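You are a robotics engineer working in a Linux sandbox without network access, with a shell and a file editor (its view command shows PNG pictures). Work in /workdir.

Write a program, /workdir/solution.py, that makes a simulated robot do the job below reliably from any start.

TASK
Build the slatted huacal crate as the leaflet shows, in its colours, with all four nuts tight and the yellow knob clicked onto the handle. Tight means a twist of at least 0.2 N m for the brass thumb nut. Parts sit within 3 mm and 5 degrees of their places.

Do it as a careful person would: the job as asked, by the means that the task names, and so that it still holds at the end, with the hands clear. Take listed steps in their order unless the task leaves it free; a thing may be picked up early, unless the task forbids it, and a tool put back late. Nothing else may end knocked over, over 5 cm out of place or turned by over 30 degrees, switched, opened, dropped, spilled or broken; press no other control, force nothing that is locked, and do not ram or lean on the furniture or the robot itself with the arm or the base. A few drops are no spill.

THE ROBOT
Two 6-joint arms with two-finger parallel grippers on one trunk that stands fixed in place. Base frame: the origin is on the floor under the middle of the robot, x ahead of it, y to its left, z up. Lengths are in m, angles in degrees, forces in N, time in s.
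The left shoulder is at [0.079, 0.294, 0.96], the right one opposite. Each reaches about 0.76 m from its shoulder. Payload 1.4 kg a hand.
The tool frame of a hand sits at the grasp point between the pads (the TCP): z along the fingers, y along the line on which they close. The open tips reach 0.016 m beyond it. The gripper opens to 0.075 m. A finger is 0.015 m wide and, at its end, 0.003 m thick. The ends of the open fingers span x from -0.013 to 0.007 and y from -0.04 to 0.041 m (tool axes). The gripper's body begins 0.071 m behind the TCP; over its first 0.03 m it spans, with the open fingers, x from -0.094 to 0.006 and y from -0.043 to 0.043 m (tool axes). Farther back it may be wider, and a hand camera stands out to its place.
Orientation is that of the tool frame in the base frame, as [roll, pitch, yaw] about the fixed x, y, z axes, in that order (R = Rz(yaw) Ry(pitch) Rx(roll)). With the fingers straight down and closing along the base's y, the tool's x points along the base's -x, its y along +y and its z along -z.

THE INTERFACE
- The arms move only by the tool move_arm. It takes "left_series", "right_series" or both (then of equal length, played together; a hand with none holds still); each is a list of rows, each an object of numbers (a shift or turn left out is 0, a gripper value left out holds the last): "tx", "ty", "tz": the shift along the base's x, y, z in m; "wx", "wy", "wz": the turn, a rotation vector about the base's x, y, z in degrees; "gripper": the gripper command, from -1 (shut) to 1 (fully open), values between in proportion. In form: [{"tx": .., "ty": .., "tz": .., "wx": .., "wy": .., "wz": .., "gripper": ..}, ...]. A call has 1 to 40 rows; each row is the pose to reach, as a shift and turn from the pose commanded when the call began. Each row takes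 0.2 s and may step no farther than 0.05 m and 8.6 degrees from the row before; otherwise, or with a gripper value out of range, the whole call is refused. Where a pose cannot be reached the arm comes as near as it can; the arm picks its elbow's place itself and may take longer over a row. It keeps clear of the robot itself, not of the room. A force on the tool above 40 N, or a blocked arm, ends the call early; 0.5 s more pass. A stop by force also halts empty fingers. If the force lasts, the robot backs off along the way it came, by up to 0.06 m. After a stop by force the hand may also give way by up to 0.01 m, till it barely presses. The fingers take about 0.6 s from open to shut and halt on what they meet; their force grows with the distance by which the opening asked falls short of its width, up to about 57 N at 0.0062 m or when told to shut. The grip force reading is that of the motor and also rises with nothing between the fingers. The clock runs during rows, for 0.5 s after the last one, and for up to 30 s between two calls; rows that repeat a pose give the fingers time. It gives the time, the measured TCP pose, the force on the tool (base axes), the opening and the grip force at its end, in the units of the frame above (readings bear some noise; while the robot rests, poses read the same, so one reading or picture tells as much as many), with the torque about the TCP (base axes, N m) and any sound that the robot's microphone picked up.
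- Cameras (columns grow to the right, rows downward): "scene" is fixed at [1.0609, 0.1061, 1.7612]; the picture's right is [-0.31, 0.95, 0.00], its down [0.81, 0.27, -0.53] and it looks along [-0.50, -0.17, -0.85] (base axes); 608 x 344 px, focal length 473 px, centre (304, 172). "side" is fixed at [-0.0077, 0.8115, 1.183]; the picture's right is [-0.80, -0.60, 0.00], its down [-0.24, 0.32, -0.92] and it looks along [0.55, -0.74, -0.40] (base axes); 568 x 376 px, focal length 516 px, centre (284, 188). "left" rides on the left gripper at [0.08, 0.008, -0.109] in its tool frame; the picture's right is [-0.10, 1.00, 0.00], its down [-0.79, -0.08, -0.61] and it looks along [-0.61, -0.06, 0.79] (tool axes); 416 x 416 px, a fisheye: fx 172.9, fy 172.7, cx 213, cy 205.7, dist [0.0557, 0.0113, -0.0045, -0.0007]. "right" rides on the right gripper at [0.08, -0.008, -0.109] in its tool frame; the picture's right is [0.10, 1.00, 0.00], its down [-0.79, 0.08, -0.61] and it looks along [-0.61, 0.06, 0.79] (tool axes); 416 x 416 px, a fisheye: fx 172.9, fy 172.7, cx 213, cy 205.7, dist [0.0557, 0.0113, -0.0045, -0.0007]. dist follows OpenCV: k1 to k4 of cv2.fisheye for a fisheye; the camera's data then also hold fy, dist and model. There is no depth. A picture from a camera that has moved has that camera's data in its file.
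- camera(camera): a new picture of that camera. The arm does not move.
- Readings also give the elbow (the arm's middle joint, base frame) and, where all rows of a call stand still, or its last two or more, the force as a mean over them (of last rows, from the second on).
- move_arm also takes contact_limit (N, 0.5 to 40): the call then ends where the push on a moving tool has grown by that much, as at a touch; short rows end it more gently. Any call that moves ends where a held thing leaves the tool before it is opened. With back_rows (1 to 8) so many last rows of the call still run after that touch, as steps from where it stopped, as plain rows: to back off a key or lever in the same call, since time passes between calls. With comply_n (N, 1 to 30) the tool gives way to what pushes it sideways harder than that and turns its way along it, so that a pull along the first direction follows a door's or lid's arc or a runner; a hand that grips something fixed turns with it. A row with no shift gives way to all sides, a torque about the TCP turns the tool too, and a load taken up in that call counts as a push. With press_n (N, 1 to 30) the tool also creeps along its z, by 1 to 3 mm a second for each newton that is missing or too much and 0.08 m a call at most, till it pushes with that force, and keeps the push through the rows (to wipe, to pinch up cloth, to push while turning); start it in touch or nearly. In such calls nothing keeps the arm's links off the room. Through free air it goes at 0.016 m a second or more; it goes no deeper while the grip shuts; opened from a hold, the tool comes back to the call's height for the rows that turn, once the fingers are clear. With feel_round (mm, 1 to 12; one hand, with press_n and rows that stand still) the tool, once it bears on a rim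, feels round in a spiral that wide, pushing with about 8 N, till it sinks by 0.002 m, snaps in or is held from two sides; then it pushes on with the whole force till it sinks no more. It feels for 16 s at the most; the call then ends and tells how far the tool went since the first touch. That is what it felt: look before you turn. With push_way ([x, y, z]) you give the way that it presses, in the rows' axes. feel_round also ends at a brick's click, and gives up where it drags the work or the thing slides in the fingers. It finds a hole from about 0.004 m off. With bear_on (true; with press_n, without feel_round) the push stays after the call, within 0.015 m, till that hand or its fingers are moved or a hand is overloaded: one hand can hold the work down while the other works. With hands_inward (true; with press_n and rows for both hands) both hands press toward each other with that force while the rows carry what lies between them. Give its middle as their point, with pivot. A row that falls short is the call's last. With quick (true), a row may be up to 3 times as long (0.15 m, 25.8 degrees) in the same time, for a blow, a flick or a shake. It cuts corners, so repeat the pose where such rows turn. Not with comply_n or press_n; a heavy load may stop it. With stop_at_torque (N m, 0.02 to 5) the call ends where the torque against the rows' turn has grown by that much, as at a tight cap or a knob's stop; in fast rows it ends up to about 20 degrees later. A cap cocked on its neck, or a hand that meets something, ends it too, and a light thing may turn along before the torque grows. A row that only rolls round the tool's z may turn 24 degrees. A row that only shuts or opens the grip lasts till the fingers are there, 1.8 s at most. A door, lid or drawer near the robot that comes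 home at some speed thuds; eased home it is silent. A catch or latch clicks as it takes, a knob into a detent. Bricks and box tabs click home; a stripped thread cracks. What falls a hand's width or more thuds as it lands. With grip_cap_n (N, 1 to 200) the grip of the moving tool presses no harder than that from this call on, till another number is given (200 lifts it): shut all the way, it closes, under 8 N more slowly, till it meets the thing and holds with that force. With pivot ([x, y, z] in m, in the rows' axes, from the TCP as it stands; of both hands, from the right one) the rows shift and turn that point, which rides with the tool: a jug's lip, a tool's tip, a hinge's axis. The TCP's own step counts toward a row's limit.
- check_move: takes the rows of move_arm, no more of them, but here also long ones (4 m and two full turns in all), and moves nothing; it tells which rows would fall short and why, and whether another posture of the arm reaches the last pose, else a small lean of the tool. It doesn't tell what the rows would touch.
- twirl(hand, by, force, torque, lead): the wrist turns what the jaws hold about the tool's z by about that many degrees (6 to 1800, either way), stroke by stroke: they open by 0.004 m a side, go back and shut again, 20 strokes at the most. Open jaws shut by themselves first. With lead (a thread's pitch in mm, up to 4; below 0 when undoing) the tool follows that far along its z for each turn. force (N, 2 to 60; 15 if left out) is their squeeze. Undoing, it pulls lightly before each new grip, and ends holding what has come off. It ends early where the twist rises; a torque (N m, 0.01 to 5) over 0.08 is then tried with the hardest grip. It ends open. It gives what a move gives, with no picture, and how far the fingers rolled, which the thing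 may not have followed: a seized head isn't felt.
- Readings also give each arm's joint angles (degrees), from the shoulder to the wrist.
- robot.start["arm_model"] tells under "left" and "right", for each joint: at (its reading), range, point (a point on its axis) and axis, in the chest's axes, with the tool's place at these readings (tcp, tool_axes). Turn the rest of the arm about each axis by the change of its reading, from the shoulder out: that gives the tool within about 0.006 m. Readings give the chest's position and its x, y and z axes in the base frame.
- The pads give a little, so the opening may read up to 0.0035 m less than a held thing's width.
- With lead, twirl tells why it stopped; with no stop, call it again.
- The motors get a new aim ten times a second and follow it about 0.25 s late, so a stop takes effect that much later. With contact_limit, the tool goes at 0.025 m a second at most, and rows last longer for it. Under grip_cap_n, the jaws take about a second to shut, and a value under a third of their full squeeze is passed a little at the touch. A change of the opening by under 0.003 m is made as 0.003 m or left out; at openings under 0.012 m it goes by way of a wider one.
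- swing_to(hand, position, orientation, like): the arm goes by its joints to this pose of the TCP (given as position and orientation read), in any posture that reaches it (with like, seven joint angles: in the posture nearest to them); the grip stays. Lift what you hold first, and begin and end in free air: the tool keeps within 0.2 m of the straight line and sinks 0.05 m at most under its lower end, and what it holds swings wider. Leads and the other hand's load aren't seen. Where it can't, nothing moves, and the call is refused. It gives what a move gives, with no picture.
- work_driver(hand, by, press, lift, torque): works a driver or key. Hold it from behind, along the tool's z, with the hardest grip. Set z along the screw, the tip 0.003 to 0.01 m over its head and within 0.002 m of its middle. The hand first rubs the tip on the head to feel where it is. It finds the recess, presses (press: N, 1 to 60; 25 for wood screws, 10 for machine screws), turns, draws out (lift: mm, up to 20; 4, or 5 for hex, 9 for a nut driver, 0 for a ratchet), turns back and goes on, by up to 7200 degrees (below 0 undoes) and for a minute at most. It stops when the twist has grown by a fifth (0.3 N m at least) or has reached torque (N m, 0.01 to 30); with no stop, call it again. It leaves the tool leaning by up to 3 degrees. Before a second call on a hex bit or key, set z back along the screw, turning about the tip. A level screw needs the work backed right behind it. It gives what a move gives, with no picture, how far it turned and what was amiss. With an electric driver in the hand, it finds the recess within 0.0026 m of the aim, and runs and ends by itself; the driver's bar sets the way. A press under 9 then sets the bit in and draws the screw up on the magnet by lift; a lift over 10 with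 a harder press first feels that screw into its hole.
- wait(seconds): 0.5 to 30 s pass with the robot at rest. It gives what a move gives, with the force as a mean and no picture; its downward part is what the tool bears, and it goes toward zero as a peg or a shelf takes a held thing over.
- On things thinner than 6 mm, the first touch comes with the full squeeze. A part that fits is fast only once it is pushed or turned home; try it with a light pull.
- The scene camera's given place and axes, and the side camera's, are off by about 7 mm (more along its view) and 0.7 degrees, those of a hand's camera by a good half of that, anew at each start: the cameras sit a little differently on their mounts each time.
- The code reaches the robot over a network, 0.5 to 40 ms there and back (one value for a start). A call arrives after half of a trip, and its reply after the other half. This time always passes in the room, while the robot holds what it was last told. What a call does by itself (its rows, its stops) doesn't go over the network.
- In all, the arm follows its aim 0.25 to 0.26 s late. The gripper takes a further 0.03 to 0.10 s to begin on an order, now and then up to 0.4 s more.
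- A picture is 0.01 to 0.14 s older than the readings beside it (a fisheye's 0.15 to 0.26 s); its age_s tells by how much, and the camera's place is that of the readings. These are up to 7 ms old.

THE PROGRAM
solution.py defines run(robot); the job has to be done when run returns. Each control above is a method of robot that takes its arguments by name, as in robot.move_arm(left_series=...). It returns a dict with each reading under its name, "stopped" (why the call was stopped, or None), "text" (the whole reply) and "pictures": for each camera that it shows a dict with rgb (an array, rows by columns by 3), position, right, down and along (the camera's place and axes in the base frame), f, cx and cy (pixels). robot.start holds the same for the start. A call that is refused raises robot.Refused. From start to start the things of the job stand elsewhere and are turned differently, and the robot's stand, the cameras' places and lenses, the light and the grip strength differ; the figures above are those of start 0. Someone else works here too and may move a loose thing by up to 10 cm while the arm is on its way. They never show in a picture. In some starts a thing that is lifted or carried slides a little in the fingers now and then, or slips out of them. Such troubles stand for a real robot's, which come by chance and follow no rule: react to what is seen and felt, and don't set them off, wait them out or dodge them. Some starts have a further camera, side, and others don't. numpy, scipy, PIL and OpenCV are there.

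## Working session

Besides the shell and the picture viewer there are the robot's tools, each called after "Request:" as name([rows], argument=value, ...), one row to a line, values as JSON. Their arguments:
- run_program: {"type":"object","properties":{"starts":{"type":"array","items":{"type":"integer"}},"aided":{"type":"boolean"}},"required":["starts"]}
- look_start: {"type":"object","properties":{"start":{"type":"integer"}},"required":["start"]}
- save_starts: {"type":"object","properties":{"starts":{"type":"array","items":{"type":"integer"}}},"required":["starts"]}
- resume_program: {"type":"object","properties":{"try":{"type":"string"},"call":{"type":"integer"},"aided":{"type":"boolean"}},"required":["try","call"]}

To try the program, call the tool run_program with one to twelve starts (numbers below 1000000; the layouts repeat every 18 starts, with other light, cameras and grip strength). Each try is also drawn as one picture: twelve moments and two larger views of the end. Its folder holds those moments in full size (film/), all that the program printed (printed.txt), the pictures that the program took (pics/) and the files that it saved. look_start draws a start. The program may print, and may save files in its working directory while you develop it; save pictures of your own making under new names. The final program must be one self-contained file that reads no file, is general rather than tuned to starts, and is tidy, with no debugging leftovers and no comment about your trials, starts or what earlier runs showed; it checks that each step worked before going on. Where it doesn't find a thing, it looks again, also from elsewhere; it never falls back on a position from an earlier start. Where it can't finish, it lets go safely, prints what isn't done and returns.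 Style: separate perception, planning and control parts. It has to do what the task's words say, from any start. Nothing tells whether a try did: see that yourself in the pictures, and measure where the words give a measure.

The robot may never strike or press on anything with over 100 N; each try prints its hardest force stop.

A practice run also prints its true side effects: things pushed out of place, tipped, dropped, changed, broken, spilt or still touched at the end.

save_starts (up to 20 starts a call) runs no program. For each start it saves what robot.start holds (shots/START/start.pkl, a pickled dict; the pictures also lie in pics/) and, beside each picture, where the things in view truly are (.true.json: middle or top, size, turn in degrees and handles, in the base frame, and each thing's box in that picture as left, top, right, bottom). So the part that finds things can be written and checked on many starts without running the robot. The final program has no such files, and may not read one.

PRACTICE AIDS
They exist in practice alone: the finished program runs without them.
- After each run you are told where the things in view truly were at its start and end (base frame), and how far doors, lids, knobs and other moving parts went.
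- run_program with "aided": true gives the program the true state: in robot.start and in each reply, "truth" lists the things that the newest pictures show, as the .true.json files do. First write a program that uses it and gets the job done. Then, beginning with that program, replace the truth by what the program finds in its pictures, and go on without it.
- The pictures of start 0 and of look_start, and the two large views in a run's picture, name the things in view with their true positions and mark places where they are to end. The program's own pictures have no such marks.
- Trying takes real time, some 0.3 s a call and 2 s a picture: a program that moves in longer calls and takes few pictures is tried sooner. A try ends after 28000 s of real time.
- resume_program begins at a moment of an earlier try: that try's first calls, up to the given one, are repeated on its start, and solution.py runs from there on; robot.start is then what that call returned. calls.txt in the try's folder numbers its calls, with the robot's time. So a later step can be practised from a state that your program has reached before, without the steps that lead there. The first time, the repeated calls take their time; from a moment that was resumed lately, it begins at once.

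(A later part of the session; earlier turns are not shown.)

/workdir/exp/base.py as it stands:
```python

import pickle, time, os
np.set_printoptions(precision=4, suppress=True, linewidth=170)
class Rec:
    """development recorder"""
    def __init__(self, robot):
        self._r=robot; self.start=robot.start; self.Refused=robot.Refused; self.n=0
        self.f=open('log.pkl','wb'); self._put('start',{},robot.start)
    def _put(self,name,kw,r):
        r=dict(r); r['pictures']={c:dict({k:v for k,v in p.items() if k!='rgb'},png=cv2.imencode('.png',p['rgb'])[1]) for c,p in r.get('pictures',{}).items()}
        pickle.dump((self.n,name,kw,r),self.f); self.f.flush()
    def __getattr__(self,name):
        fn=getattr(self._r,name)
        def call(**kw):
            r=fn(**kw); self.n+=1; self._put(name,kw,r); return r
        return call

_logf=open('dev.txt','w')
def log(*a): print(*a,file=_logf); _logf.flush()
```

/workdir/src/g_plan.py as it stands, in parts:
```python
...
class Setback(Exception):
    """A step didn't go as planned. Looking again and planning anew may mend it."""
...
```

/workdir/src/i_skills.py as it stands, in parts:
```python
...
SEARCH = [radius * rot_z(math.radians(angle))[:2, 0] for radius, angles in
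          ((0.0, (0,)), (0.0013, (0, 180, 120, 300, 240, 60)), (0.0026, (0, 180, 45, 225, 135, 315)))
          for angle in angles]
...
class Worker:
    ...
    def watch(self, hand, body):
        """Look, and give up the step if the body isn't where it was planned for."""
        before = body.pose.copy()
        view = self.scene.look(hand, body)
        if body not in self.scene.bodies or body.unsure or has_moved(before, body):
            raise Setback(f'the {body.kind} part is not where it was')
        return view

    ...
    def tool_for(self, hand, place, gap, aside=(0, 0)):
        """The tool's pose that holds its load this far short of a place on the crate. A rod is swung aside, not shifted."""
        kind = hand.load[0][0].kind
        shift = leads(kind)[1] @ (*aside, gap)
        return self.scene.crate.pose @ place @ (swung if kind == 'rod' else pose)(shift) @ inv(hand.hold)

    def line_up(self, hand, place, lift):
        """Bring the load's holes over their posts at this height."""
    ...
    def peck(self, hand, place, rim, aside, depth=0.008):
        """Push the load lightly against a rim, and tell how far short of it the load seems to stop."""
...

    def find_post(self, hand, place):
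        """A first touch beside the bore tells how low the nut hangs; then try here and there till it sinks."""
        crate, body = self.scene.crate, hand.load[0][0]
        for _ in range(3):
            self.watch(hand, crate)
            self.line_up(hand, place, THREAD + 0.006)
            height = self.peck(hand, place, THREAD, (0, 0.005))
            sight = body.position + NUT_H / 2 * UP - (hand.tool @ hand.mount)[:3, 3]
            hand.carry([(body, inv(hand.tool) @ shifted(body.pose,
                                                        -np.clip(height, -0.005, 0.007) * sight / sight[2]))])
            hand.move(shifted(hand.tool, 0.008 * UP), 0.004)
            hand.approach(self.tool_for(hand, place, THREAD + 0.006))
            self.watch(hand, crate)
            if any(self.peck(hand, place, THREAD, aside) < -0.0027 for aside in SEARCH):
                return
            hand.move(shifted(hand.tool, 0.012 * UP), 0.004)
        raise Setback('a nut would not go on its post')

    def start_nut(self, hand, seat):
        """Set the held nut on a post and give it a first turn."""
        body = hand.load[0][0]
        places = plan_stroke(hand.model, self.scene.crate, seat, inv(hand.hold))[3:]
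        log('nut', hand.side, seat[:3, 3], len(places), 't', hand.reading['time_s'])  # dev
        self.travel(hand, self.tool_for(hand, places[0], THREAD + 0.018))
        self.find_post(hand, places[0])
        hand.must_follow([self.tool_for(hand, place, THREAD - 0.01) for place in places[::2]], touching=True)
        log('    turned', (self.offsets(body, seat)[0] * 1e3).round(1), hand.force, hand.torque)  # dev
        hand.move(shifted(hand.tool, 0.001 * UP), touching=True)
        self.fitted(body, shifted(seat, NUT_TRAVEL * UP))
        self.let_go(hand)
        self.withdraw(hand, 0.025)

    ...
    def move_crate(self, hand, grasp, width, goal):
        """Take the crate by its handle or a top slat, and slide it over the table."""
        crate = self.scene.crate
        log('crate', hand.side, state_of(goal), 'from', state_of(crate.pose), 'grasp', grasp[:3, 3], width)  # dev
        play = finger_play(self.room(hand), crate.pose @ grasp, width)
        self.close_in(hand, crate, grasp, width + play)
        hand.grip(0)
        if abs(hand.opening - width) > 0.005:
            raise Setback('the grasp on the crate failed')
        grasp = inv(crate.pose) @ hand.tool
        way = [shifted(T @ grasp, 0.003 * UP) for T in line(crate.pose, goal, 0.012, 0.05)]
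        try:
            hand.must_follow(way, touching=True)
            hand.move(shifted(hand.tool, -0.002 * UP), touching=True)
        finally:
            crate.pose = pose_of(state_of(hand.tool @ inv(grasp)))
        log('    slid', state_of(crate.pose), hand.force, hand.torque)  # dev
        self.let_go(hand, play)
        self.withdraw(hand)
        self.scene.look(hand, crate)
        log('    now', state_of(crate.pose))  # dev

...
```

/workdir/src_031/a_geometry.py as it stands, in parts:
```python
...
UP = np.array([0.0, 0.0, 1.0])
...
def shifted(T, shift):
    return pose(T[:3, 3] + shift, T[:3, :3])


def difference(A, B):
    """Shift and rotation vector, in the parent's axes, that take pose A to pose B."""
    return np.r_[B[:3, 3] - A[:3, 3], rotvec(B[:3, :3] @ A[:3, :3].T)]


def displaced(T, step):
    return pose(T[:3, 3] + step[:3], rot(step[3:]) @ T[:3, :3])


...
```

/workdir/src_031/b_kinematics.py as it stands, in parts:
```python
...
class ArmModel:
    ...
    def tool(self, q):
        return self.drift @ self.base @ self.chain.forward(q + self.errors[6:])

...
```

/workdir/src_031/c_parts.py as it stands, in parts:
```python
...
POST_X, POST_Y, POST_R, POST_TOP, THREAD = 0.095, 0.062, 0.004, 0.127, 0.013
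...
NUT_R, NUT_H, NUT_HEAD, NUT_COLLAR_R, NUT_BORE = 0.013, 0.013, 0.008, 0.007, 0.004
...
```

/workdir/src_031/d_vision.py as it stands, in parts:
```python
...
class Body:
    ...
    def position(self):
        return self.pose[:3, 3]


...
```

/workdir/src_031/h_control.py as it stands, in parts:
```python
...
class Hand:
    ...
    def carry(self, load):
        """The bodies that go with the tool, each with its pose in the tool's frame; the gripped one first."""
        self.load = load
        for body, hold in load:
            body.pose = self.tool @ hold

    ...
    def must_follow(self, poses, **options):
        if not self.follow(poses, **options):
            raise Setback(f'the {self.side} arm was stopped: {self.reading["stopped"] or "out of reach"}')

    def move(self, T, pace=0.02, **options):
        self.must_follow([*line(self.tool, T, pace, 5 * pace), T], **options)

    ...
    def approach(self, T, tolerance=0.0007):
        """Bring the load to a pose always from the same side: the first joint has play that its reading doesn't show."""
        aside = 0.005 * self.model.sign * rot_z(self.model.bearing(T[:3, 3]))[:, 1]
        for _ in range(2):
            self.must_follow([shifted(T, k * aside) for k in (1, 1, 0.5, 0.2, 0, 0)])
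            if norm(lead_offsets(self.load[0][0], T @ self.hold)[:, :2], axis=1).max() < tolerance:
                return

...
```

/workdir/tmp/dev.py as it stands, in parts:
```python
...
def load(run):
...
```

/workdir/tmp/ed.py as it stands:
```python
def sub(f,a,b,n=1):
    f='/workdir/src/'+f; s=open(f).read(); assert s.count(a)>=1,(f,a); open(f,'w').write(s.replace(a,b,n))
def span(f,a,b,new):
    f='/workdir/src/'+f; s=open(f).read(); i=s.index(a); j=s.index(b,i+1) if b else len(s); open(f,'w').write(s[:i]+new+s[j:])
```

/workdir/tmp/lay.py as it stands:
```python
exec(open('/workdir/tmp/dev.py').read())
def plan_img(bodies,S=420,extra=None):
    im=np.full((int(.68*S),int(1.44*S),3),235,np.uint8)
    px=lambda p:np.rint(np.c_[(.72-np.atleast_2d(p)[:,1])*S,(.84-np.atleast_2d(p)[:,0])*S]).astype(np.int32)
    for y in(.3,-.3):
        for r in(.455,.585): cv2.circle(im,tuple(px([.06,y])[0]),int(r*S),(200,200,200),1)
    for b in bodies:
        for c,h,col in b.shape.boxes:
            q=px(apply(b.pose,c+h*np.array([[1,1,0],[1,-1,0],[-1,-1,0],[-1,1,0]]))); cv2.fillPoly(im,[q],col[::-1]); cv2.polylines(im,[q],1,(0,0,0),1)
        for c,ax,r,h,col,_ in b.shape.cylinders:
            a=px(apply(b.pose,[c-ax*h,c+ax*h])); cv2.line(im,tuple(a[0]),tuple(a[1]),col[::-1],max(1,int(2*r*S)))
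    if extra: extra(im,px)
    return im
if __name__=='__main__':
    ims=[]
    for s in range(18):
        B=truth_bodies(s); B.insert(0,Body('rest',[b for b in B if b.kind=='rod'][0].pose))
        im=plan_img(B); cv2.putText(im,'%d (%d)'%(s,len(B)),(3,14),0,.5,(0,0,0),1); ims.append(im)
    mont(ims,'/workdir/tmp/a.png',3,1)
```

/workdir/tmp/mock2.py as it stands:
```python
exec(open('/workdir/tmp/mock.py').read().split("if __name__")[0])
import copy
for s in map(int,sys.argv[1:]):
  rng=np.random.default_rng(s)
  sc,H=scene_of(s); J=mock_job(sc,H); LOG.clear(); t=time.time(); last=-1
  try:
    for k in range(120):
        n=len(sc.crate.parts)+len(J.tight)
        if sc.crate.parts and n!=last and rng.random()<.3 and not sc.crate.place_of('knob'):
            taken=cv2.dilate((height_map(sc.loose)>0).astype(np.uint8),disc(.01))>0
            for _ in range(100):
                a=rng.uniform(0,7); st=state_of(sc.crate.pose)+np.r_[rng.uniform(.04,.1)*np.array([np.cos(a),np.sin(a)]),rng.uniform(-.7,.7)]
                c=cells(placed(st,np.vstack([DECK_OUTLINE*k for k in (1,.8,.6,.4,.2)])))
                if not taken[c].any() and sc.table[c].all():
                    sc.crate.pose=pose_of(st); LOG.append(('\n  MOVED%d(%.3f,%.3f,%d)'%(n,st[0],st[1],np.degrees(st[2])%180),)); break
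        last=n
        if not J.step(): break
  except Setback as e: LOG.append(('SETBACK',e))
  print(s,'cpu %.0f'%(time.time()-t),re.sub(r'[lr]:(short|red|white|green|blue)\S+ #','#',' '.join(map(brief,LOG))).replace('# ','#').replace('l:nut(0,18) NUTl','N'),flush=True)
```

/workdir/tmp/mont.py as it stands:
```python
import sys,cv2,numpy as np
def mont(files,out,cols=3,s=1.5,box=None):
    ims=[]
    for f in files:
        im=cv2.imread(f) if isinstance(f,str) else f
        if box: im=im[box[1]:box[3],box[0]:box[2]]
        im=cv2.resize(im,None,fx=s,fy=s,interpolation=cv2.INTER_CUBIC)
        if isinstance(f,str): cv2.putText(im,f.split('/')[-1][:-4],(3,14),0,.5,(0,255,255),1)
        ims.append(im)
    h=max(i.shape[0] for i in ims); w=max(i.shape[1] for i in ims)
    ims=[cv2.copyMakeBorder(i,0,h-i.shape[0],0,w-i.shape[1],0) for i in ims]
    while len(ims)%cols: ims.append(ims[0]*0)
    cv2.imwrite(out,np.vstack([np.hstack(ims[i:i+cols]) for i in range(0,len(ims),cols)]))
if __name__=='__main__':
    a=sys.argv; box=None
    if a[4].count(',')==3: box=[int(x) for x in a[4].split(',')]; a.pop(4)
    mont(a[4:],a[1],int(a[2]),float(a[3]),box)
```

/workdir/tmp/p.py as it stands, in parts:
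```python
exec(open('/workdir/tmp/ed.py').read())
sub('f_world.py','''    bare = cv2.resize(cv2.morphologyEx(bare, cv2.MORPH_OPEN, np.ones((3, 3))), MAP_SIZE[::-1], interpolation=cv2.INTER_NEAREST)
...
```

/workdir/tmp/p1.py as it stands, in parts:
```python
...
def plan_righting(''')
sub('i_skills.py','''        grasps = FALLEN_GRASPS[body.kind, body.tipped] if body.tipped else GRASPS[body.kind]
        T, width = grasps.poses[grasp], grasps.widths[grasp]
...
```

View /workdir/runs/033_start13/film.png

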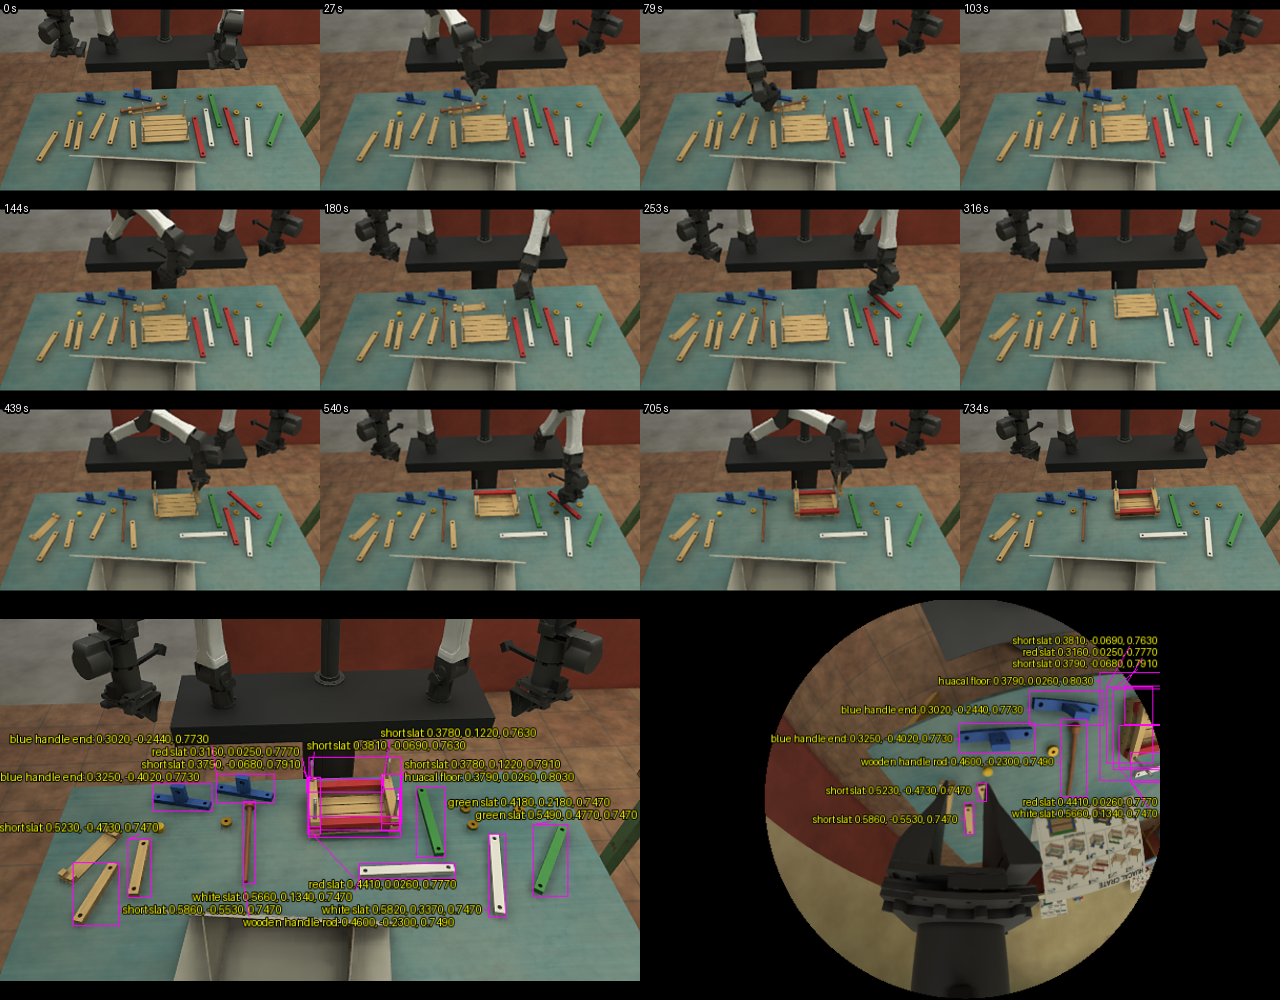

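```bash
cd /workdir && python3 - <<'E'
exec(open('/workdir/tmp/ed.py').read())
sub('i_skills.py','''            hand.must_follow(way, touching=True)
            hand.move(shifted(hand.tool, -0.002 * UP), touching=True)
''','''            hand.must_follow(way, touching=True)
            short = np.clip(difference(hand.tool, way[-1]) * (1, 1, 0, 0, 0, 1), -0.04, 0.04)
            hand.must_follow([displaced(way[-1], 0.8 * short)] * 2, touching=True)
            hand.move(shifted(hand.tool, -0.002 * UP), touching=True)
''')
import re,glob
for f in sorted(glob.glob('runs/031_*/dev.txt'))+['runs/032_start73/dev.txt']:
    L=open(f).read().split('\n'); cur=None; out={'thread':[],'nut':[],'rod':[],'knob':[],'tighten':[],'run':[]}
    for l in L:
        w=l.split()
        if not w: continue
        if not l.startswith(' '):
            cur=None
            if w[0] in out: cur=[0,0,0]; out[w[0]].append(cur)
        elif cur is not None:
            if w[0]=='peck': cur[0]+=1
            if w[0] in('down','press'): cur[1]+=1
            if w[0]=='stroke': cur[2]+=1
    print(f[5:16],'slat pecks',max([c[0] for c in out['thread']] or [0]),'downs',max([c[1] for c in out['thread']] or [0]),'nut',[c[0] for c in out['nut']],'run',[c[2] for c in out['run']],'tight',[c[2] for c in out['tighten'] if c[2]],'rod',[c[0] for c in out['rod']],'knob',[c[:2] for c in out['knob']], 'again',sum('again' in l for l in L),'crack',sum('crack' in l for l in L))
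E
python3 - <<'E'
import sys; sys.path.insert(0,'/workdir/tmp')
import cv2,glob,numpy as np
from mont import mont
ims=[]
for s in (81,85,87,78,82,84,79,72,89):
    f=sorted(glob.glob(f'/workdir/runs/031_start{s}/pics/*scene.png'))[-1]; im=cv2.imread(f); cv2.putText(im,str(s),(5,20),0,.7,(255,255,255),2); ims.append(cv2.resize(im,(608,344)))
mont(ims,'/workdir/tmp/a.png',3,1)
E
```

```text
031_start72 slat pecks 1 downs 6 nut [10, 2, 4, 4] run [10, 10, 10, 10] tight [2, 2, 2, 3] rod [0] knob [[1, 7]] again 0 crack 0
031_start73 slat pecks 1 downs 2 nut [2, 2, 2, 2] run [10, 10, 10, 0, 11] tight [2, 3] rod [] knob [] again 0 crack 0
031_start76 slat pecks 3 downs 2 nut [9, 4, 10, 9] run [10, 10, 10, 0, 10] tight [3, 5] rod [] knob [] again 0 crack 0
031_start78 slat pecks 5 downs 3 nut [12, 6, 2, 9] run [10, 10, 10, 10] tight [2, 3, 2, 2] rod [0] knob [[1, 6]] again 0 crack 0
031_start79 slat pecks 5 downs 4 nut [4, 2, 2, 2] run [10, 10, 10, 10] tight [2, 2, 3, 3] rod [0] knob [[1, 5]] again 0 crack 0
031_start81 slat pecks 3 downs 1 nut [2, 2, 3, 2] run [10, 10, 10, 10] tight [3, 2, 3, 2] rod [0] knob [[1, 3]] again 0 crack 0
031_start82 slat pecks 3 downs 2 nut [3, 4, 0, 4, 7] run [10, 9, 9, 10] tight [2, 2, 3, 3] rod [0] knob [[1, 2]] again 0 crack 0
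031_start84 slat pecks 17 downs 2 nut [4, 2, 2, 4] run [10, 10, 10, 10] tight [3, 3, 3, 3] rod [0] knob [[1, 6]] again 0 crack 0
031_start85 slat pecks 1 downs 3 nut [6, 3, 2, 0, 3] run [10, 10, 10, 11] tight [2, 2, 2, 3] rod [0] knob [[1, 2]] again 0 crack 0
031_start86 slat pecks 4 downs 6 nut [0, 16, 0, 4, 0, 10, 9] run [10, 10, 10, 13] tight [2, 3, 2, 2] rod [] knob [] again 0 crack 0
031_start87 slat pecks 2 downs 2 nut [9, 2, 2, 2] run [9, 9, 10, 10] tight [2, 3, 2, 3] rod [0] knob [[1, 5]] again 0 crack 0
031_start89 slat pecks 3 downs 4 nut [7, 2, 4, 16] run [9, 10, 9, 10] tight [2, 3, 2, 2] rod [0] knob [[1, 4]] again 0 crack 0
032_start73 slat pecks 0 downs 0 nut [] run [11] tight [4, 2, 3, 2] rod [0] knob [[1, 5]] again 0 crack 0
```

View /workdir/tmp/a.png

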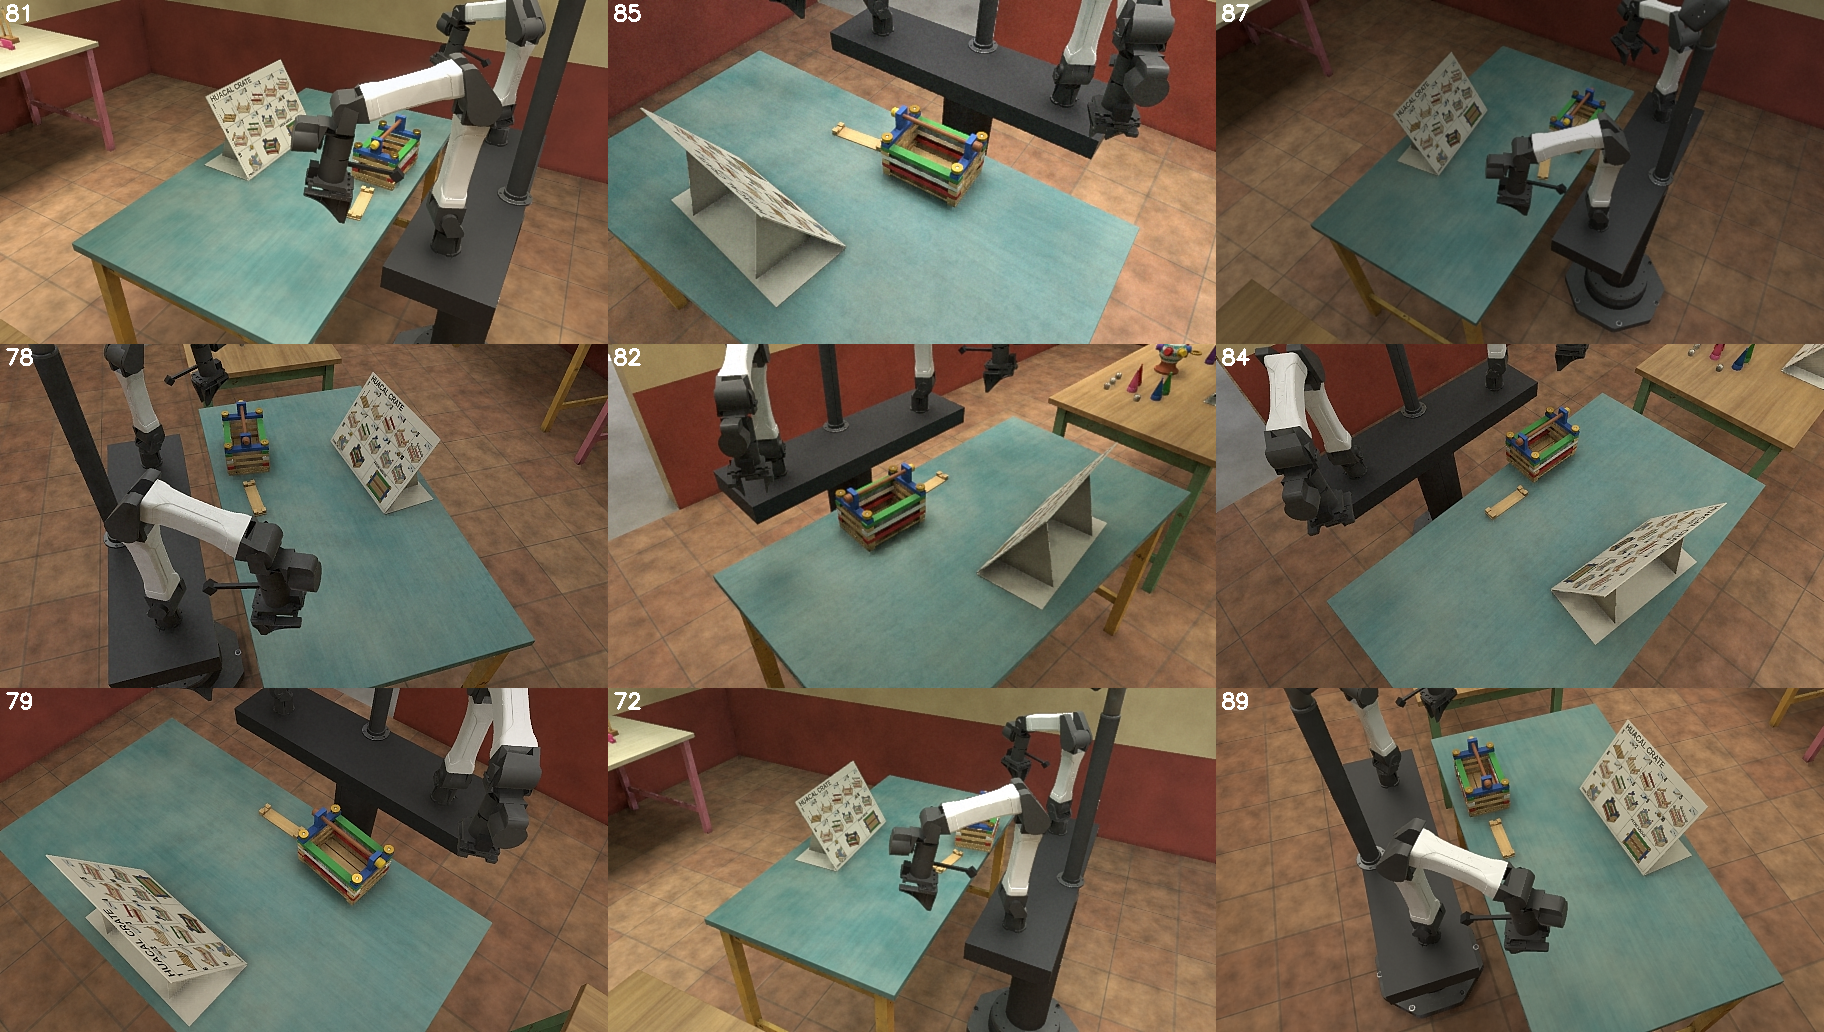

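```bash
cd /workdir && awk '/^thread/{buf=$0; n=0; next} /^== step/{if(n>=10) print buf; buf=""; n=0; next} {if($1=="peck") n++; buf=buf"\n"$0}' runs/031_start84/dev.txt | cut -c1-130 | head -70; awk '/^nut /{buf=$0; n=0; next} /^== step/{if(n>=15) print buf; buf=""; n=0; next} {if($1=="peck") n++; buf=buf"\n"$0}' runs/031_start89/dev.txt | cut -c1-130 | head -60
```

```text
thread left short [0.095 0.    0.072] t 765.0
    look 552 [-0.3  0.7 -0.7] 0.3  *flo398/724
      load 0.74 [-0.6 -0.   0.1] [-0. -0.  0.]
    over [ 0.4 -1.9 22.   0.4 -0.2 21.7]
    look 555 [-1.2 -0.7 -1. ] 0.28  *flo373/705
      load 0.79 [ 0.  -0.2  0. ] [-0.   0.   0.1]
    over [-0.1 -0.6  4.5 -0.1 -0.7  5.3]
    look 558 [ 0.2 -0.4 -0.5] 0.32  *flo370/710
      load 0.82 [ 0.1 -0.   0. ] [-0.  0.  0.]
    over [-0.5 -1.8  0.4 -0.5 -2.   0.1]
    look 561 [-0.7 -0.8  0.2] 0.31  *flo381/715
      load 0.82 [ 0.1 -0.1  0. ] [-0. -0. -0.]
    over [ 0.6  0.7 -1.8  0.6  0.9 -1.9]
    look 563 [-0.  -0.6 -0.1] 0.26  *flo373/706
      load 0.83 [-0. -0. -0.] [-0.  0.  0.]
    over [-0.4 -0.5 -1.7 -0.4 -0.6 -1.6]
    peck [0. 0.] [-1.9 -0.5  0.1 -1.9 -0.9  1.2] [-3.9  0.8  7.9]
    look 566 [ 0.4 -1.5  0.1] 0.28  *flo367/698
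      load 0.72 [-1.2  0.1 -0. ] [-0. -0.  0.]
    over [ 0.6 -1.4 -0.4  0.6 -2.4 -0.9]
    look 569 [-0.2  0.4  0.1] 0.33  *flo392/725
      load 0.68 [-0.  -0.1 -0.1] [0.  0.  0.2]
    over [-2.6  1.2  1.5 -2.6  0.5  2.5]
    look 571 [-0.4 -0.4  0.2] 0.28  *flo382/723
      load 0.66 [-0.2 -0.1 -0.1] [-0.  -0.   0.1]
    over [ 0.4 -0.1  0.3  0.4 -0.4 -0.2]
    peck [1.8 0. ] [-1.5  1.8 -0.6 -1.5  2.   1.1] [-1.8  1.3  7.9]
    peck [-1.8  0. ] [-4.5  3.7 -0.3 -4.5  3.2  1.2] [-2.   2.1  9. ]
    peck [-0.9  1.6] [-4.6  4.7 -0.6 -4.6  4.6  1.1] [-2.3  0.2  8.5]
    look 583 [ 0.2 -0.9  0.2] 0.32  *flo391/724
      load 0.59 [-0.3  0.1  0.1] [ 0.  0. -0.]
    over [-3.2  3.8 -0.9 -3.2  3.1 -0.1]
    look 586 [-0.5 -0.  -0.3] 0.28  *flo386/728
      load 0.58 [-0.  -0.1 -0. ] [0.  0.  0.1]
    over [ 0.7 -0.6  0.8  0.7 -0.8  0.5]
    look 589 [-0.2 -0.3 -0. ] 0.27  *flo404/745
      load 0.57 [ 0.   0.1 -0. ] [ 0.   0.  -0.1]
    over [0.3 0.7 1.  0.3 0.7 0.8]
    peck [ 0.9 -1.6] [ 0.2 -0.7 -1.4  0.3 -0.5 -0.3] [-0.2  0.   5.6]
    peck [-0.9 -1.6] [-4.3  0.2 -0.6 -4.2 -0.4  2.2] [-3.  -0.3  6.6]
    peck [0.9 1.6] [-3.8  5.3 -0.5 -3.8  5.5  2.5] [-1.8  1.5  6.7]
    look 601 [ 0.  -1.1 -0.3] 0.33  *flo375/717
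      slipped from 0.53
      load 0.77 [ 1.3  0.1 -0.1] [-0.1 -1.4 -0.3]
    over [ 1.5  5.1  0.7  1.5  4.3 -0.4]
    look 604 [-0.2 -0.2 -0.1] 0.25  *flo366/688
      load 0.74 [-0.1  0.2 -0.1] [-0.  -0.  -0.1]
    over [-1.   0.   1.6 -1.   0.3  2.3]
    look 607 [ 0.2 -0.6  0.3] 0.25  *flo368/696
      load 0.69 [ 0.  0. -0.] [-0. -0. -0.]
    over [-0.5  0.5  0.3 -0.5  0.6  0.6]
    peck [3.6 0. ] [ 3.6  1.1 -0.4  3.6  0.9  0.7] [-3.3  1.8 11.3]
    peck [-3.6  0. ] [-6.   2.2 -0.5 -6.   1.9  0.8] [-1.6  1.6 10.1]
    peck [2.6 2.6] [ 0.9  4.3 -0.5  0.9  4.2  1. ] [-2.7  0.8 10.2]
    look 619 [-0.8 -0.8  0.1] 0.24  *flo376/723
      load 0.65 [-1.  -0.   0.1] [-0.  0.  0.]
    over [ 3.1  2.9 -1.5  3.1  3.2 -1.4]
    look 622 [ 0.4  0.1 -0.1] 0.25  *flo364/694
      load 0.70 [ 0.1 -0.1  0. ] [ 0.  -0.   0.2]
    over [-1.4  0.1  2.6 -1.4 -0.8  3.2]
    look 625 [-0.  -0.7  0. ] 0.33  *flo370/711
      load 0.68 [ 0.  -0.1 -0. ] [ 0. -0.  0.]
    over [0.1 1.5 0.6 0.1 1.3 0.7]
    look 628 [-0.5 -0.4 -0.1] 0.26  *flo361/701
      load 0.63 [ 0.  -0.1 -0. ] [-0.  -0.   0.1]
    over [-0.6  0.9  0.6 -0.6  0.4  0.8]
    look 631 [-0.1 -0.5 -0.1] 0.29  *flo371/709
      load 0.70 [-0. -0. -0.] [0. 0. 0.]
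    over [ 0.5 -0.  -0.6  0.5 -0.2 -0.9]
    peck [-2.6 -2.6] [-4.3 -1.  -0.1 -4.3 -0.9  1.2] [-1.8  2.   6.9]
nut left [ 0.095 -0.062  0.114] 48 t 1655.1
    look 1074 [-0.1 -0.3 -0.2] 0.34  *flo286/598
      slipped from 0.55
      load 0.83 [-8.2  0.1  3. ] [-0. -0.  0.]
    over [-9.8 -1.1 19.6]
    look 1077 [-0.1 -0.7  0.3] 0.42  *flo236/544
      load 0.83 [-0.1  0.1  0. ] [-0.  0.  0.]
    over [0.7 0.4 3. ]
    look 1080 [-0.  -0.7  0.2] 0.42  *flo222/551
      load 0.83 [-0.1  0.1  0. ] [-0.  0. -0.]
    over [-0.4  0.  -0.8]
    peck [0. 5.] [0.8 5.2 2.9] [0.1 0.1 6.4]
    look 1086 [-0.  -0.7  0.2] 0.43  *flo260/586
      slipped from 0.50
      load 0.83 [-7.1  0.1  3.2] [0. 0. 0.]
    peck [0. 0.] [ 0.9 -1.4  3. ] [ 0.1 -0.4  5.2]
    peck [1.3 0. ] [ 1.8 -1.1  3. ] [-0.1  0.8  5.1]
    peck [-1.3  0. ] [-2.  -0.4  3. ] [ 0.5 -1.   6.4]
    peck [-0.6  1.1] [-0.6  0.7  3.1] [ 0.7 -0.6  5.8]
    peck [ 0.7 -1.1] [ 0.8 -2.   2.9] [0.4 0.1 4.5]
    peck [-0.7 -1.1] [ 0.3 -1.   2.9] [-0.7 -0.4  5.3]
    peck [0.7 1.1] [1.  1.3 3. ] [ 0.4 -0.7  4.5]
    peck [2.6 0. ] [ 2.5 -1.   2.5] [ 0.1 -0.9  8.7]
    peck [-2.6  0. ] [-2.8 -0.5  2.9] [-0.2 -0.6  6.2]
    peck [1.8 1.8] [1.6 2.1 2.7] [ 0.6 -0.7  5.2]
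    peck [-1.8 -1.8] [-2.2 -2.6  2.9] [0.7 0.3 6.8]
    peck [-1.8  1.8] [-1.3  0.4  2.7] [ 0.7 -0.3  5.7]
    peck [ 1.8 -1.8] [ 1.4 -2.4  2.7] [-0.5  0.   6.1]
    look 1120 [ 0.  -1.3  0.2] 0.45  *flo235/544
      load 0.83 [0.1 0.1 0. ] [-0.  0. -0.]
    over [ 0.2 -1.3  4.5]
    look 1123 [-0.  -0.3  0.3] 0.46  *flo225/548
      load 0.83 [-0.1  0.  -0. ] [-0. -0. -0.]
    over [ 0.1  0.4 -0.4]
    peck [0. 5.] [0.2 3.7 2.9] [ 1.2 -0.5  4.7]
    look 1130 [-0.  -0.3  0. ] 0.4  *flo251/588
      load 0.62 [1.1 0.  0.1] [-0. -0.  0.]
    peck [0. 0.] [-0.1 -0.  -4.6] [ 0.  -0.8  3.1]
    turned [-1.2  1.2  8.7] [ 0.1  0.7 -0.2] [-0.12 -0.14  0.01]
```

```bash
cd /workdir && python3 - <<'E'
exec(open('/workdir/tmp/ed.py').read())
span('i_skills.py','    def find_post(self','    def start_nut','''    def hang_nut(self, hand, height):
        """Take the held nut to be this high over the tool, on the line along which the camera sees it."""
        body = hand.load[0][0]
        sight = body.position + NUT_H / 2 * UP - (hand.tool @ hand.mount)[:3, 3]
        rise = hand.tool[2, 3] + height - body.position[2]
        hand.carry([(body, inv(hand.tool) @ shifted(body.pose, rise * sight / sight[2]))])

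    def find_post(self, hand, place):
        """A first touch beside the bore tells how low the nut hangs; then try here and there till it sinks."""
        crate, body = self.scene.crate, hand.load[0][0]
        for _ in range(3):
            self.watch(hand, crate)
            self.line_up(hand, place, THREAD + 0.006)
            early = np.clip(self.peck(hand, place, THREAD, (0, 0.005)), -0.005, 0.007)
            height = body.position[2] - hand.tool[2, 3] - early
            self.hang_nut(hand, height)
            hand.move(shifted(hand.tool, 0.008 * UP), 0.004)
            hand.approach(self.tool_for(hand, place, THREAD + 0.006))
            self.watch(hand, crate)
            self.hang_nut(hand, height)
            if any(self.peck(hand, place, THREAD, aside) < -0.0027 for aside in SEARCH):
                return
            hand.move(shifted(hand.tool, 0.012 * UP), 0.004)
        raise Setback('a nut would not go on its post')

''')
E
for f in runs/02[789]_*/dev.txt runs/03[013]_*/dev.txt; do grep -B1 -A4 "held thing left" $f | grep -v "^ *look\|^==\|^--" | cut -c1-100 | tr '\n' '|' | sed "s/SETBACK/\n  ${f:5:11}/g; s/the [a-z]* arm was stopped: stopped in//g; s/the held thing left[^|]*//g; s/  */ /g"; done | cut -c1-230
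```

```text
thread right short [-0.095 0. 0.072] t 798.6|
 027_start47 548 row 5 (right hand): | lost short|nut left [0.095 0.062 0.114] 53 t 1110.5|
 027_start47 768 row 13 (left hand): | lost nut|pick left nut [0.413 0.308 0.74 ] grasp 0.0 18.0 True t 1115.8| width 0.024 0.026|
 028_start16 row 12 (left hand): | lost nut|pick left nut [0.375 0.416 0.74 ] grasp 0.0 0.0 True t 102.4| found nut [0.3785 0.5786 0.74 ]|
 029_start12 63 row 5 (left hand): | lost nut| found nut [0.3738 0.2973 0.74 ] tipped 2 unsure False|pick left nut [0.374 0.297 0.74 ] grasp 0.0 45.0 True t 93.1| width 0.0253 0.026|
 030_start56 214 row 3 (left hand): | lost nut| found nut [0.3189 0.2124 0.74 ] tipped 2 unsure False| width 0.0212 0.022|
 030_start60 436 row 3 (right hand): | lost short|pick right short [ 0.647 -0.188 0.74 ] grasp 0.014 39.0 True t 584.6| width 0.0209 0.022|
 030_start60 562 row 3 (left hand): | lost white| found white [0.5582 0.3086 0.74 ] tipped 0 unsure False|thread left red [0. 0.062 0.03 ] t 289.5|
 030_start62 213 row 5 (left hand): | lost red| found red [0.485 0.4661 0.74 ] tipped 0 unsure False|put left nut [0.34 0.4 0.74] -30.0|
 030_start64 148 row 4 (left hand): | lost nut| found nut [0.2216 0.1381 0.74 ] tipped 1 unsure True|nut left [0.095 0.062 0.114] 52 t 1947.0|
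 030_start64 1269 row 8 (left hand): | lost nut| refound floor [0.3814 0.0262 0.74 ] [array([0.3683, 0.0271, 0.74 ])]| found nut [0.2801 0.1388 0.74 ] tipped 1 unsure True|put right nut [ 0.48 -0.2 0.741] -105.0|
 030_start64 1579 row 8 (right hand): | lost nut| refound floor [0.3808 0.0273 0.74 ] [array([0.4055, 0.0402, 0.74 ])]| found nut [ 0.4463 -0.1981 0.74 ] tipped 2 unsure False|put right nut [ 0.46 -0.267 0.753] 0.0|
 030_start64 1624 row 8 (right hand): | lost nut| found nut [ 0.459 -0.1968 0.74 ] tipped 2 unsure False| stroke 46 w 0.0 [-0.8 0.5 -0.2] [-0.01 -0.07 0.04] stopped in row 7 (left hand): the held thin| by colour [-0.004 0. 0.04 ]|
 030_start66 902 a nut is not where it should be|put right rest [0.368 0.036 0.74 ] 92.0|
 030_start71 1534 row 9 (right hand): | lost rest| found rest [ 0.3962 -0.4538 0.74 ] tipped 0 unsure False| width 0.0211 0.022|
 031_start81 231 row 3 (left hand): | lost red| found red [0.5463 0.0861 0.74 ] tipped 0 unsure False|nut left [-0.095 0.062 0.114] 53 t 961.6|
 031_start86 665 row 4 (left hand): | lost nut| found nut [0.4804 0.2186 0.74 ] tipped 2 unsure True|nut right [ 0.095 -0.062 0.114] 53 t 1275.8|
 031_start86 855 row 15 (right hand): | lost nut| refound floor [0.4053 0.0179 0.74 ] [array([0.394 , 0.0238, 0.74 ])]| found nut [ 0.3764 -0.1268 0.74 ] tipped 2 unsure True|nut right [ 0.095 -0.062 0.114] 46 t 1535.9|
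 031_start86 1013 row 4 (right hand): | lost nut| found nut [ 0.3828 -0.187 0.74 ] tipped 2 unsure False|put right rest [ 0.38 -0.54 0.74] 15.0|
 033_start13 41 row 5 (right hand): | lost rest| found rest [ 0.3862 -0.0996 0.74 ] tipped 0 unsure False| found rod [ 0.3765 -0.1183 0.74 ] tipped 0 unsure False|put right nut [ 0.4 -0.28 0.74] -90.0|
 033_start13 104 row 4 (right hand): | lost nut| found nut [ 0.3187 -0.02 0.74 ] tipped 0 unsure True|sed: -e expression #1, char 26: unknown option to 's'
sed: -e expression #1, char 26: unknown option to 's'
sed: -e expression #1, char 26: unknown option to 's'
sed: -e expression #1, char 26: unknown option to 's'
sed: -e expression #1, char 26: unknown option to 's'
sed: -e expression #1, char 26: unknown option to 's'
sed: -e expression #1, char 26: unknown option to 's'
sed: -e expression #1, char 26: unknown option to 's'
sed: -e expression #1, char 26: unknown option to 's'
sed: -e expression #1, char 26: unknown option to 's'
sed: -e expression #1, char 26: unknown option to 's'
sed: -e expression #1, char 26: unknown option to 's'
sed: -e expression #1, char 26: unknown option to 's'
sed: -e expression #1, char 26: unknown option to 's'
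```

```bash
cd /workdir && cat bld.sh final.sh && ./final.sh; python3 tmp/unused.py; wc -l src/*.py final/solution.py
```

```text
#!/bin/bash
cd /workdir; ./mk.sh src/[a-j]_*.py exp/base.py exp/run2.py exp/${1:-e13}.py
#!/bin/bash
cd /workdir; mkdir -p final; cat src/[a-j]_*.py | grep -v '# dev$' | python3 -c "
import sys,re
s=sys.stdin.read()
s=re.sub(r'\n+(# -{20,}\n# [^-\n][^\n]*\n# -{20,}\n)\n+',lambda m:'\n\n\n'+m.group(1)+'\n',s)
s=re.sub(r'\n{4,}','\n\n\n',s)
sys.stdout.write(s)" > final/solution.py; python3 -m py_compile final/solution.py; wc final/solution.py
  3003  17733 147721 final/solution.py
unused arg __init__ others
undefined set()
long []
   103 src/a_geometry.py
    98 src/b_kinematics.py
   195 src/c_parts.py
   367 src/d_vision.py
   264 src/e_detect.py
   373 src/f_world.py
   567 src/g_plan.py
   165 src/h_control.py
   553 src/i_skills.py
   364 src/j_job.py
  3003 final/solution.py
  6052 total
```

```bash
cd /workdir && time python3 tmp/mock.py 3 2>&1 | tail -20
```

```text
3 cpu 20 robot 1098 r:rest(-70,18) >0.40,-0.42 r:blue(0,18) >0.38,-0.26 r:short(0,18) >0.28,-0.28 DRAGr-short6 PULLl12 PULLr4 ##############N53 RUNl N53 RUNr N52 RUNl l:nut(0,25) NUTl30 RUNr HOLDr TIGHl TIGHl HOLDl TIGHr TIGHr r:rod(-114,32) RODr HOLDl l:knob(0,22) KNOBl CRATEr(0.371,-0.063,89|12) r:rest(70,39) >0.33,0.18
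real	0m20.772s
user	0m20.190s
sys	0m0.440s
```

```bash
cd /workdir && grep -n "def __init__.*others" -A14 src/*.py | head -60; (time python3 tmp/mock2.py 1 4 14 2>&1 | tail -20)
```

```text
src/d_vision.py:172:    def __init__(self, view, bodies, others=()):
src/d_vision.py-173-        self.view, self.bodies = view, bodies
src/d_vision.py-174-        eye = view.pose[:3, 3]
src/d_vision.py-175-        parts = [edge_points(b, eye) for b in bodies]
src/d_vision.py-176-        self.owner = np.concatenate([np.full(len(p[0]), i) for i, p in enumerate(parts)])
src/d_vision.py-177-        self.local, self.tangent, self.kind = (np.concatenate([p[k] for p in parts]) for k in range(3))
src/d_vision.py-178-        self._keep(view.sees(view.pixels(self.points())))
src/d_vision.py-179-        uv, normal = self._in_picture()
src/d_vision.py-180-        probes = uv[:, None] + np.array([0, -0.7, 0.7, -2.8, 2.8])[:, None] * normal[:, None]
src/d_vision.py-181-        depth, face, colour, owner = cast(eye, view.rays(probes).reshape(-1, 3), list(bodies) + list(others))
src/d_vision.py-182-        depth, face, colour, owner = depth.reshape(-1, 5), face.reshape(-1, 5), colour.reshape(-1, 5, 3), owner.reshape(-1, 5)
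src/d_vision.py-183-        self.outer = owner[:, 1] != owner[:, 2]
src/d_vision.py-184-        self.before, self.after = np.minimum(colour[:, 1], view.ceiling), np.minimum(colour[:, 2], view.ceiling)
src/d_vision.py-185-        crowded = (face[:, 1] != face[:, 3]) | (face[:, 2] != face[:, 4])
src/d_vision.py-186-        self.weight = np.where(self.kind == HOLE, 1.5, np.where(crowded, 0.35, 1.0))
--
src/d_vision.py:259:    def __init__(self, view, bodies, others=()):
src/d_vision.py-260-        super().__init__(view, bodies, others)
src/d_vision.py-261-        self._keep(self.outer)
src/d_vision.py-262-
src/d_vision.py-263-
src/d_vision.py-264-def own_step(A, B):
src/d_vision.py-265-    """The step in A's own axes that takes it to B."""
src/d_vision.py-266-    return difference(np.eye(4), inv(A) @ B)
src/d_vision.py-267-
src/d_vision.py-268-
src/d_vision.py-269-def fit_views(views, shown, camera_spread, reaches, others=(), edge_type=Edges):
src/d_vision.py-270-    """Move the cameras (within their covariance) and the bodies (within their doubts) till the edges meet the pictures."""
src/d_vision.py-271-    bodies = list(dict.fromkeys(body for group in shown for body in group))
src/d_vision.py-272-    movers = list(views) + bodies
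src/d_vision.py-273-    priors = [m.pose.copy() for m in movers]
--
src/d_vision.py:324:    def __init__(self, view, bodies, others=()):
src/d_vision.py-325-        self.view, self.bodies = view, bodies
src/d_vision.py-326-        edges = bodies[0].shape.edges
src/d_vision.py-327-        self.local, self.tangent, self.kind = edges[:, :3], edges[:, 3:6], edges[:, 12].astype(int)
src/d_vision.py-328-        self.owner, self.weight = np.zeros(len(edges), int), np.ones(len(edges))
src/d_vision.py-329-        self.before, self.after = np.full((len(edges), 3), 45.0), np.full((len(edges), 3), 95.0)
src/d_vision.py-330-
src/d_vision.py-331-
src/d_vision.py-332-def outlined(T, outlines):
src/d_vision.py-333-    shape = Shape()
src/d_vision.py-334-    for outline in outlines:
src/d_vision.py-335-        for a, b in zip(outline, outline[1:]):
src/d_vision.py-336-            shape.line(a, b, (UP, UP), spacing=0.0015)
src/d_vision.py-337-    return Body('outline', T, shape.done())
src/d_vision.py-338-
1 cpu 22 r:rest(70,45) >0.46,-0.40 l:nut(0,0) >0.36,0.38 l:red(-5,25) >0.58,0.16 PULLr9 l:white(5,32) >0.34,0.44 l:nut(0,0) >0.48,0.36 ###
  MOVED3(0.431,0.062,82) CRATEl(0.370,0.035,90|22) ####
  MOVED7(0.409,-0.026,76) CRATEl(0.370,0.035,90|22) ####
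  MOVED11(0.320,0.051,70) CRATEl(0.370,0.035,90|22) ##
  MOVED13(0.396,-0.033,72) CRATEr(0.370,0.035,90|34) #
  MOVED14(0.432,0.069,59) CRATEr(0.370,0.035,90|34) N53 RUNl N53 RUNl N53 RUNr l:nut(0,39) NUTl34 RUNr HOLDr TIGHl TIGHl 
  MOVED20(0.350,-0.054,97) CRATEl(0.370,0.035,90|34) HOLDl TIGHr TIGHr 
  MOVED22(0.435,0.007,90) CRATEl(0.380,0.047,87|34) r:rod(-114,32) RODr HOLDl l:knob(0,25) >0.40,0.30 l:knob(0,38) KNOBl CRATEl(0.380,0.197,87|12) r:rest(-70,18) >0.31,-0.04
4 cpu 30 r:rest(-70,18) >0.62,-0.38 l:nut(0,0) >0.34,0.28 r:nut(0,0) >0.38,-0.30 l:nut(0,0) >0.34,0.22 r:nut(0,0) >0.42,-0.26 PULLl16 PULLr9 PULLl4 DRAGl-red4 l:red(-33,25) >0.38,0.38 ####
  MOVED4(0.439,0.037,84) CRATEl(0.370,0.035,90|22) ###DRAGl-white7 ##DRAGr-short12 #
  MOVED10(0.367,-0.013,89) CRATEr(0.370,0.035,90|22) ####N53 
  MOVED15(0.374,0.116,111) CRATEl(0.370,0.035,90|34) RUNl N53 
  MOVED16(0.372,0.133,120) CRATEl(0.370,0.035,90|34) RUNl r:nut(0,18) NUTr52 RUNr r:nut(0,18) NUTr52 RUNr HOLDr TIGHl TIGHl 
  MOVED20(0.442,0.044,115) CRATEl(0.370,0.035,90|34) HOLDl TIGHr TIGHr 
  MOVED22(0.434,0.037,74) CRATEr(0.380,0.047,87|34) r:rod(-114,32) RODr HOLDl r:knob(0,0) >0.46,-0.12 l:knob(0,38) KNOBl CRATEl(0.380,0.137,87|12) r:rest(-70,18) >0.37,-0.11
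14 cpu 24 r:rest(70,18) >0.38,-0.60 r:nut(0,0) >0.38,-0.28 l:white(5,18) >0.36,0.34 l:red(-5,39) >0.48,0.42 PULLr16 PULLr16 PULLl16 #########DRAGr-short10 ###
  MOVED12(0.448,0.058,88) CRATEl(0.394,0.035,90|22) ##N53 RUNl N53 RUNl r:nut(0,18) NUTr53 
  MOVED17(0.438,0.116,62) CRATEr(0.394,0.035,89|34) RUNr l:nut(0,39) NUTl32 
  MOVED18(0.477,0.052,128) CRATEl(0.394,0.035,90|34) RUNr HOLDl TIGHr TIGHr HOLDr TIGHl TIGHl CRATEl(0.404,0.047,87|34) r:rod(-114,39) RODr HOLDl r:knob(0,32) >0.36,0.24 l:knob(0,38) KNOBl CRATEl(0.404,0.167,87|12) r:rest(-70,18) >0.40,-0.08
real	1m16.940s
user	1m15.991s
sys	0m0.928s
```

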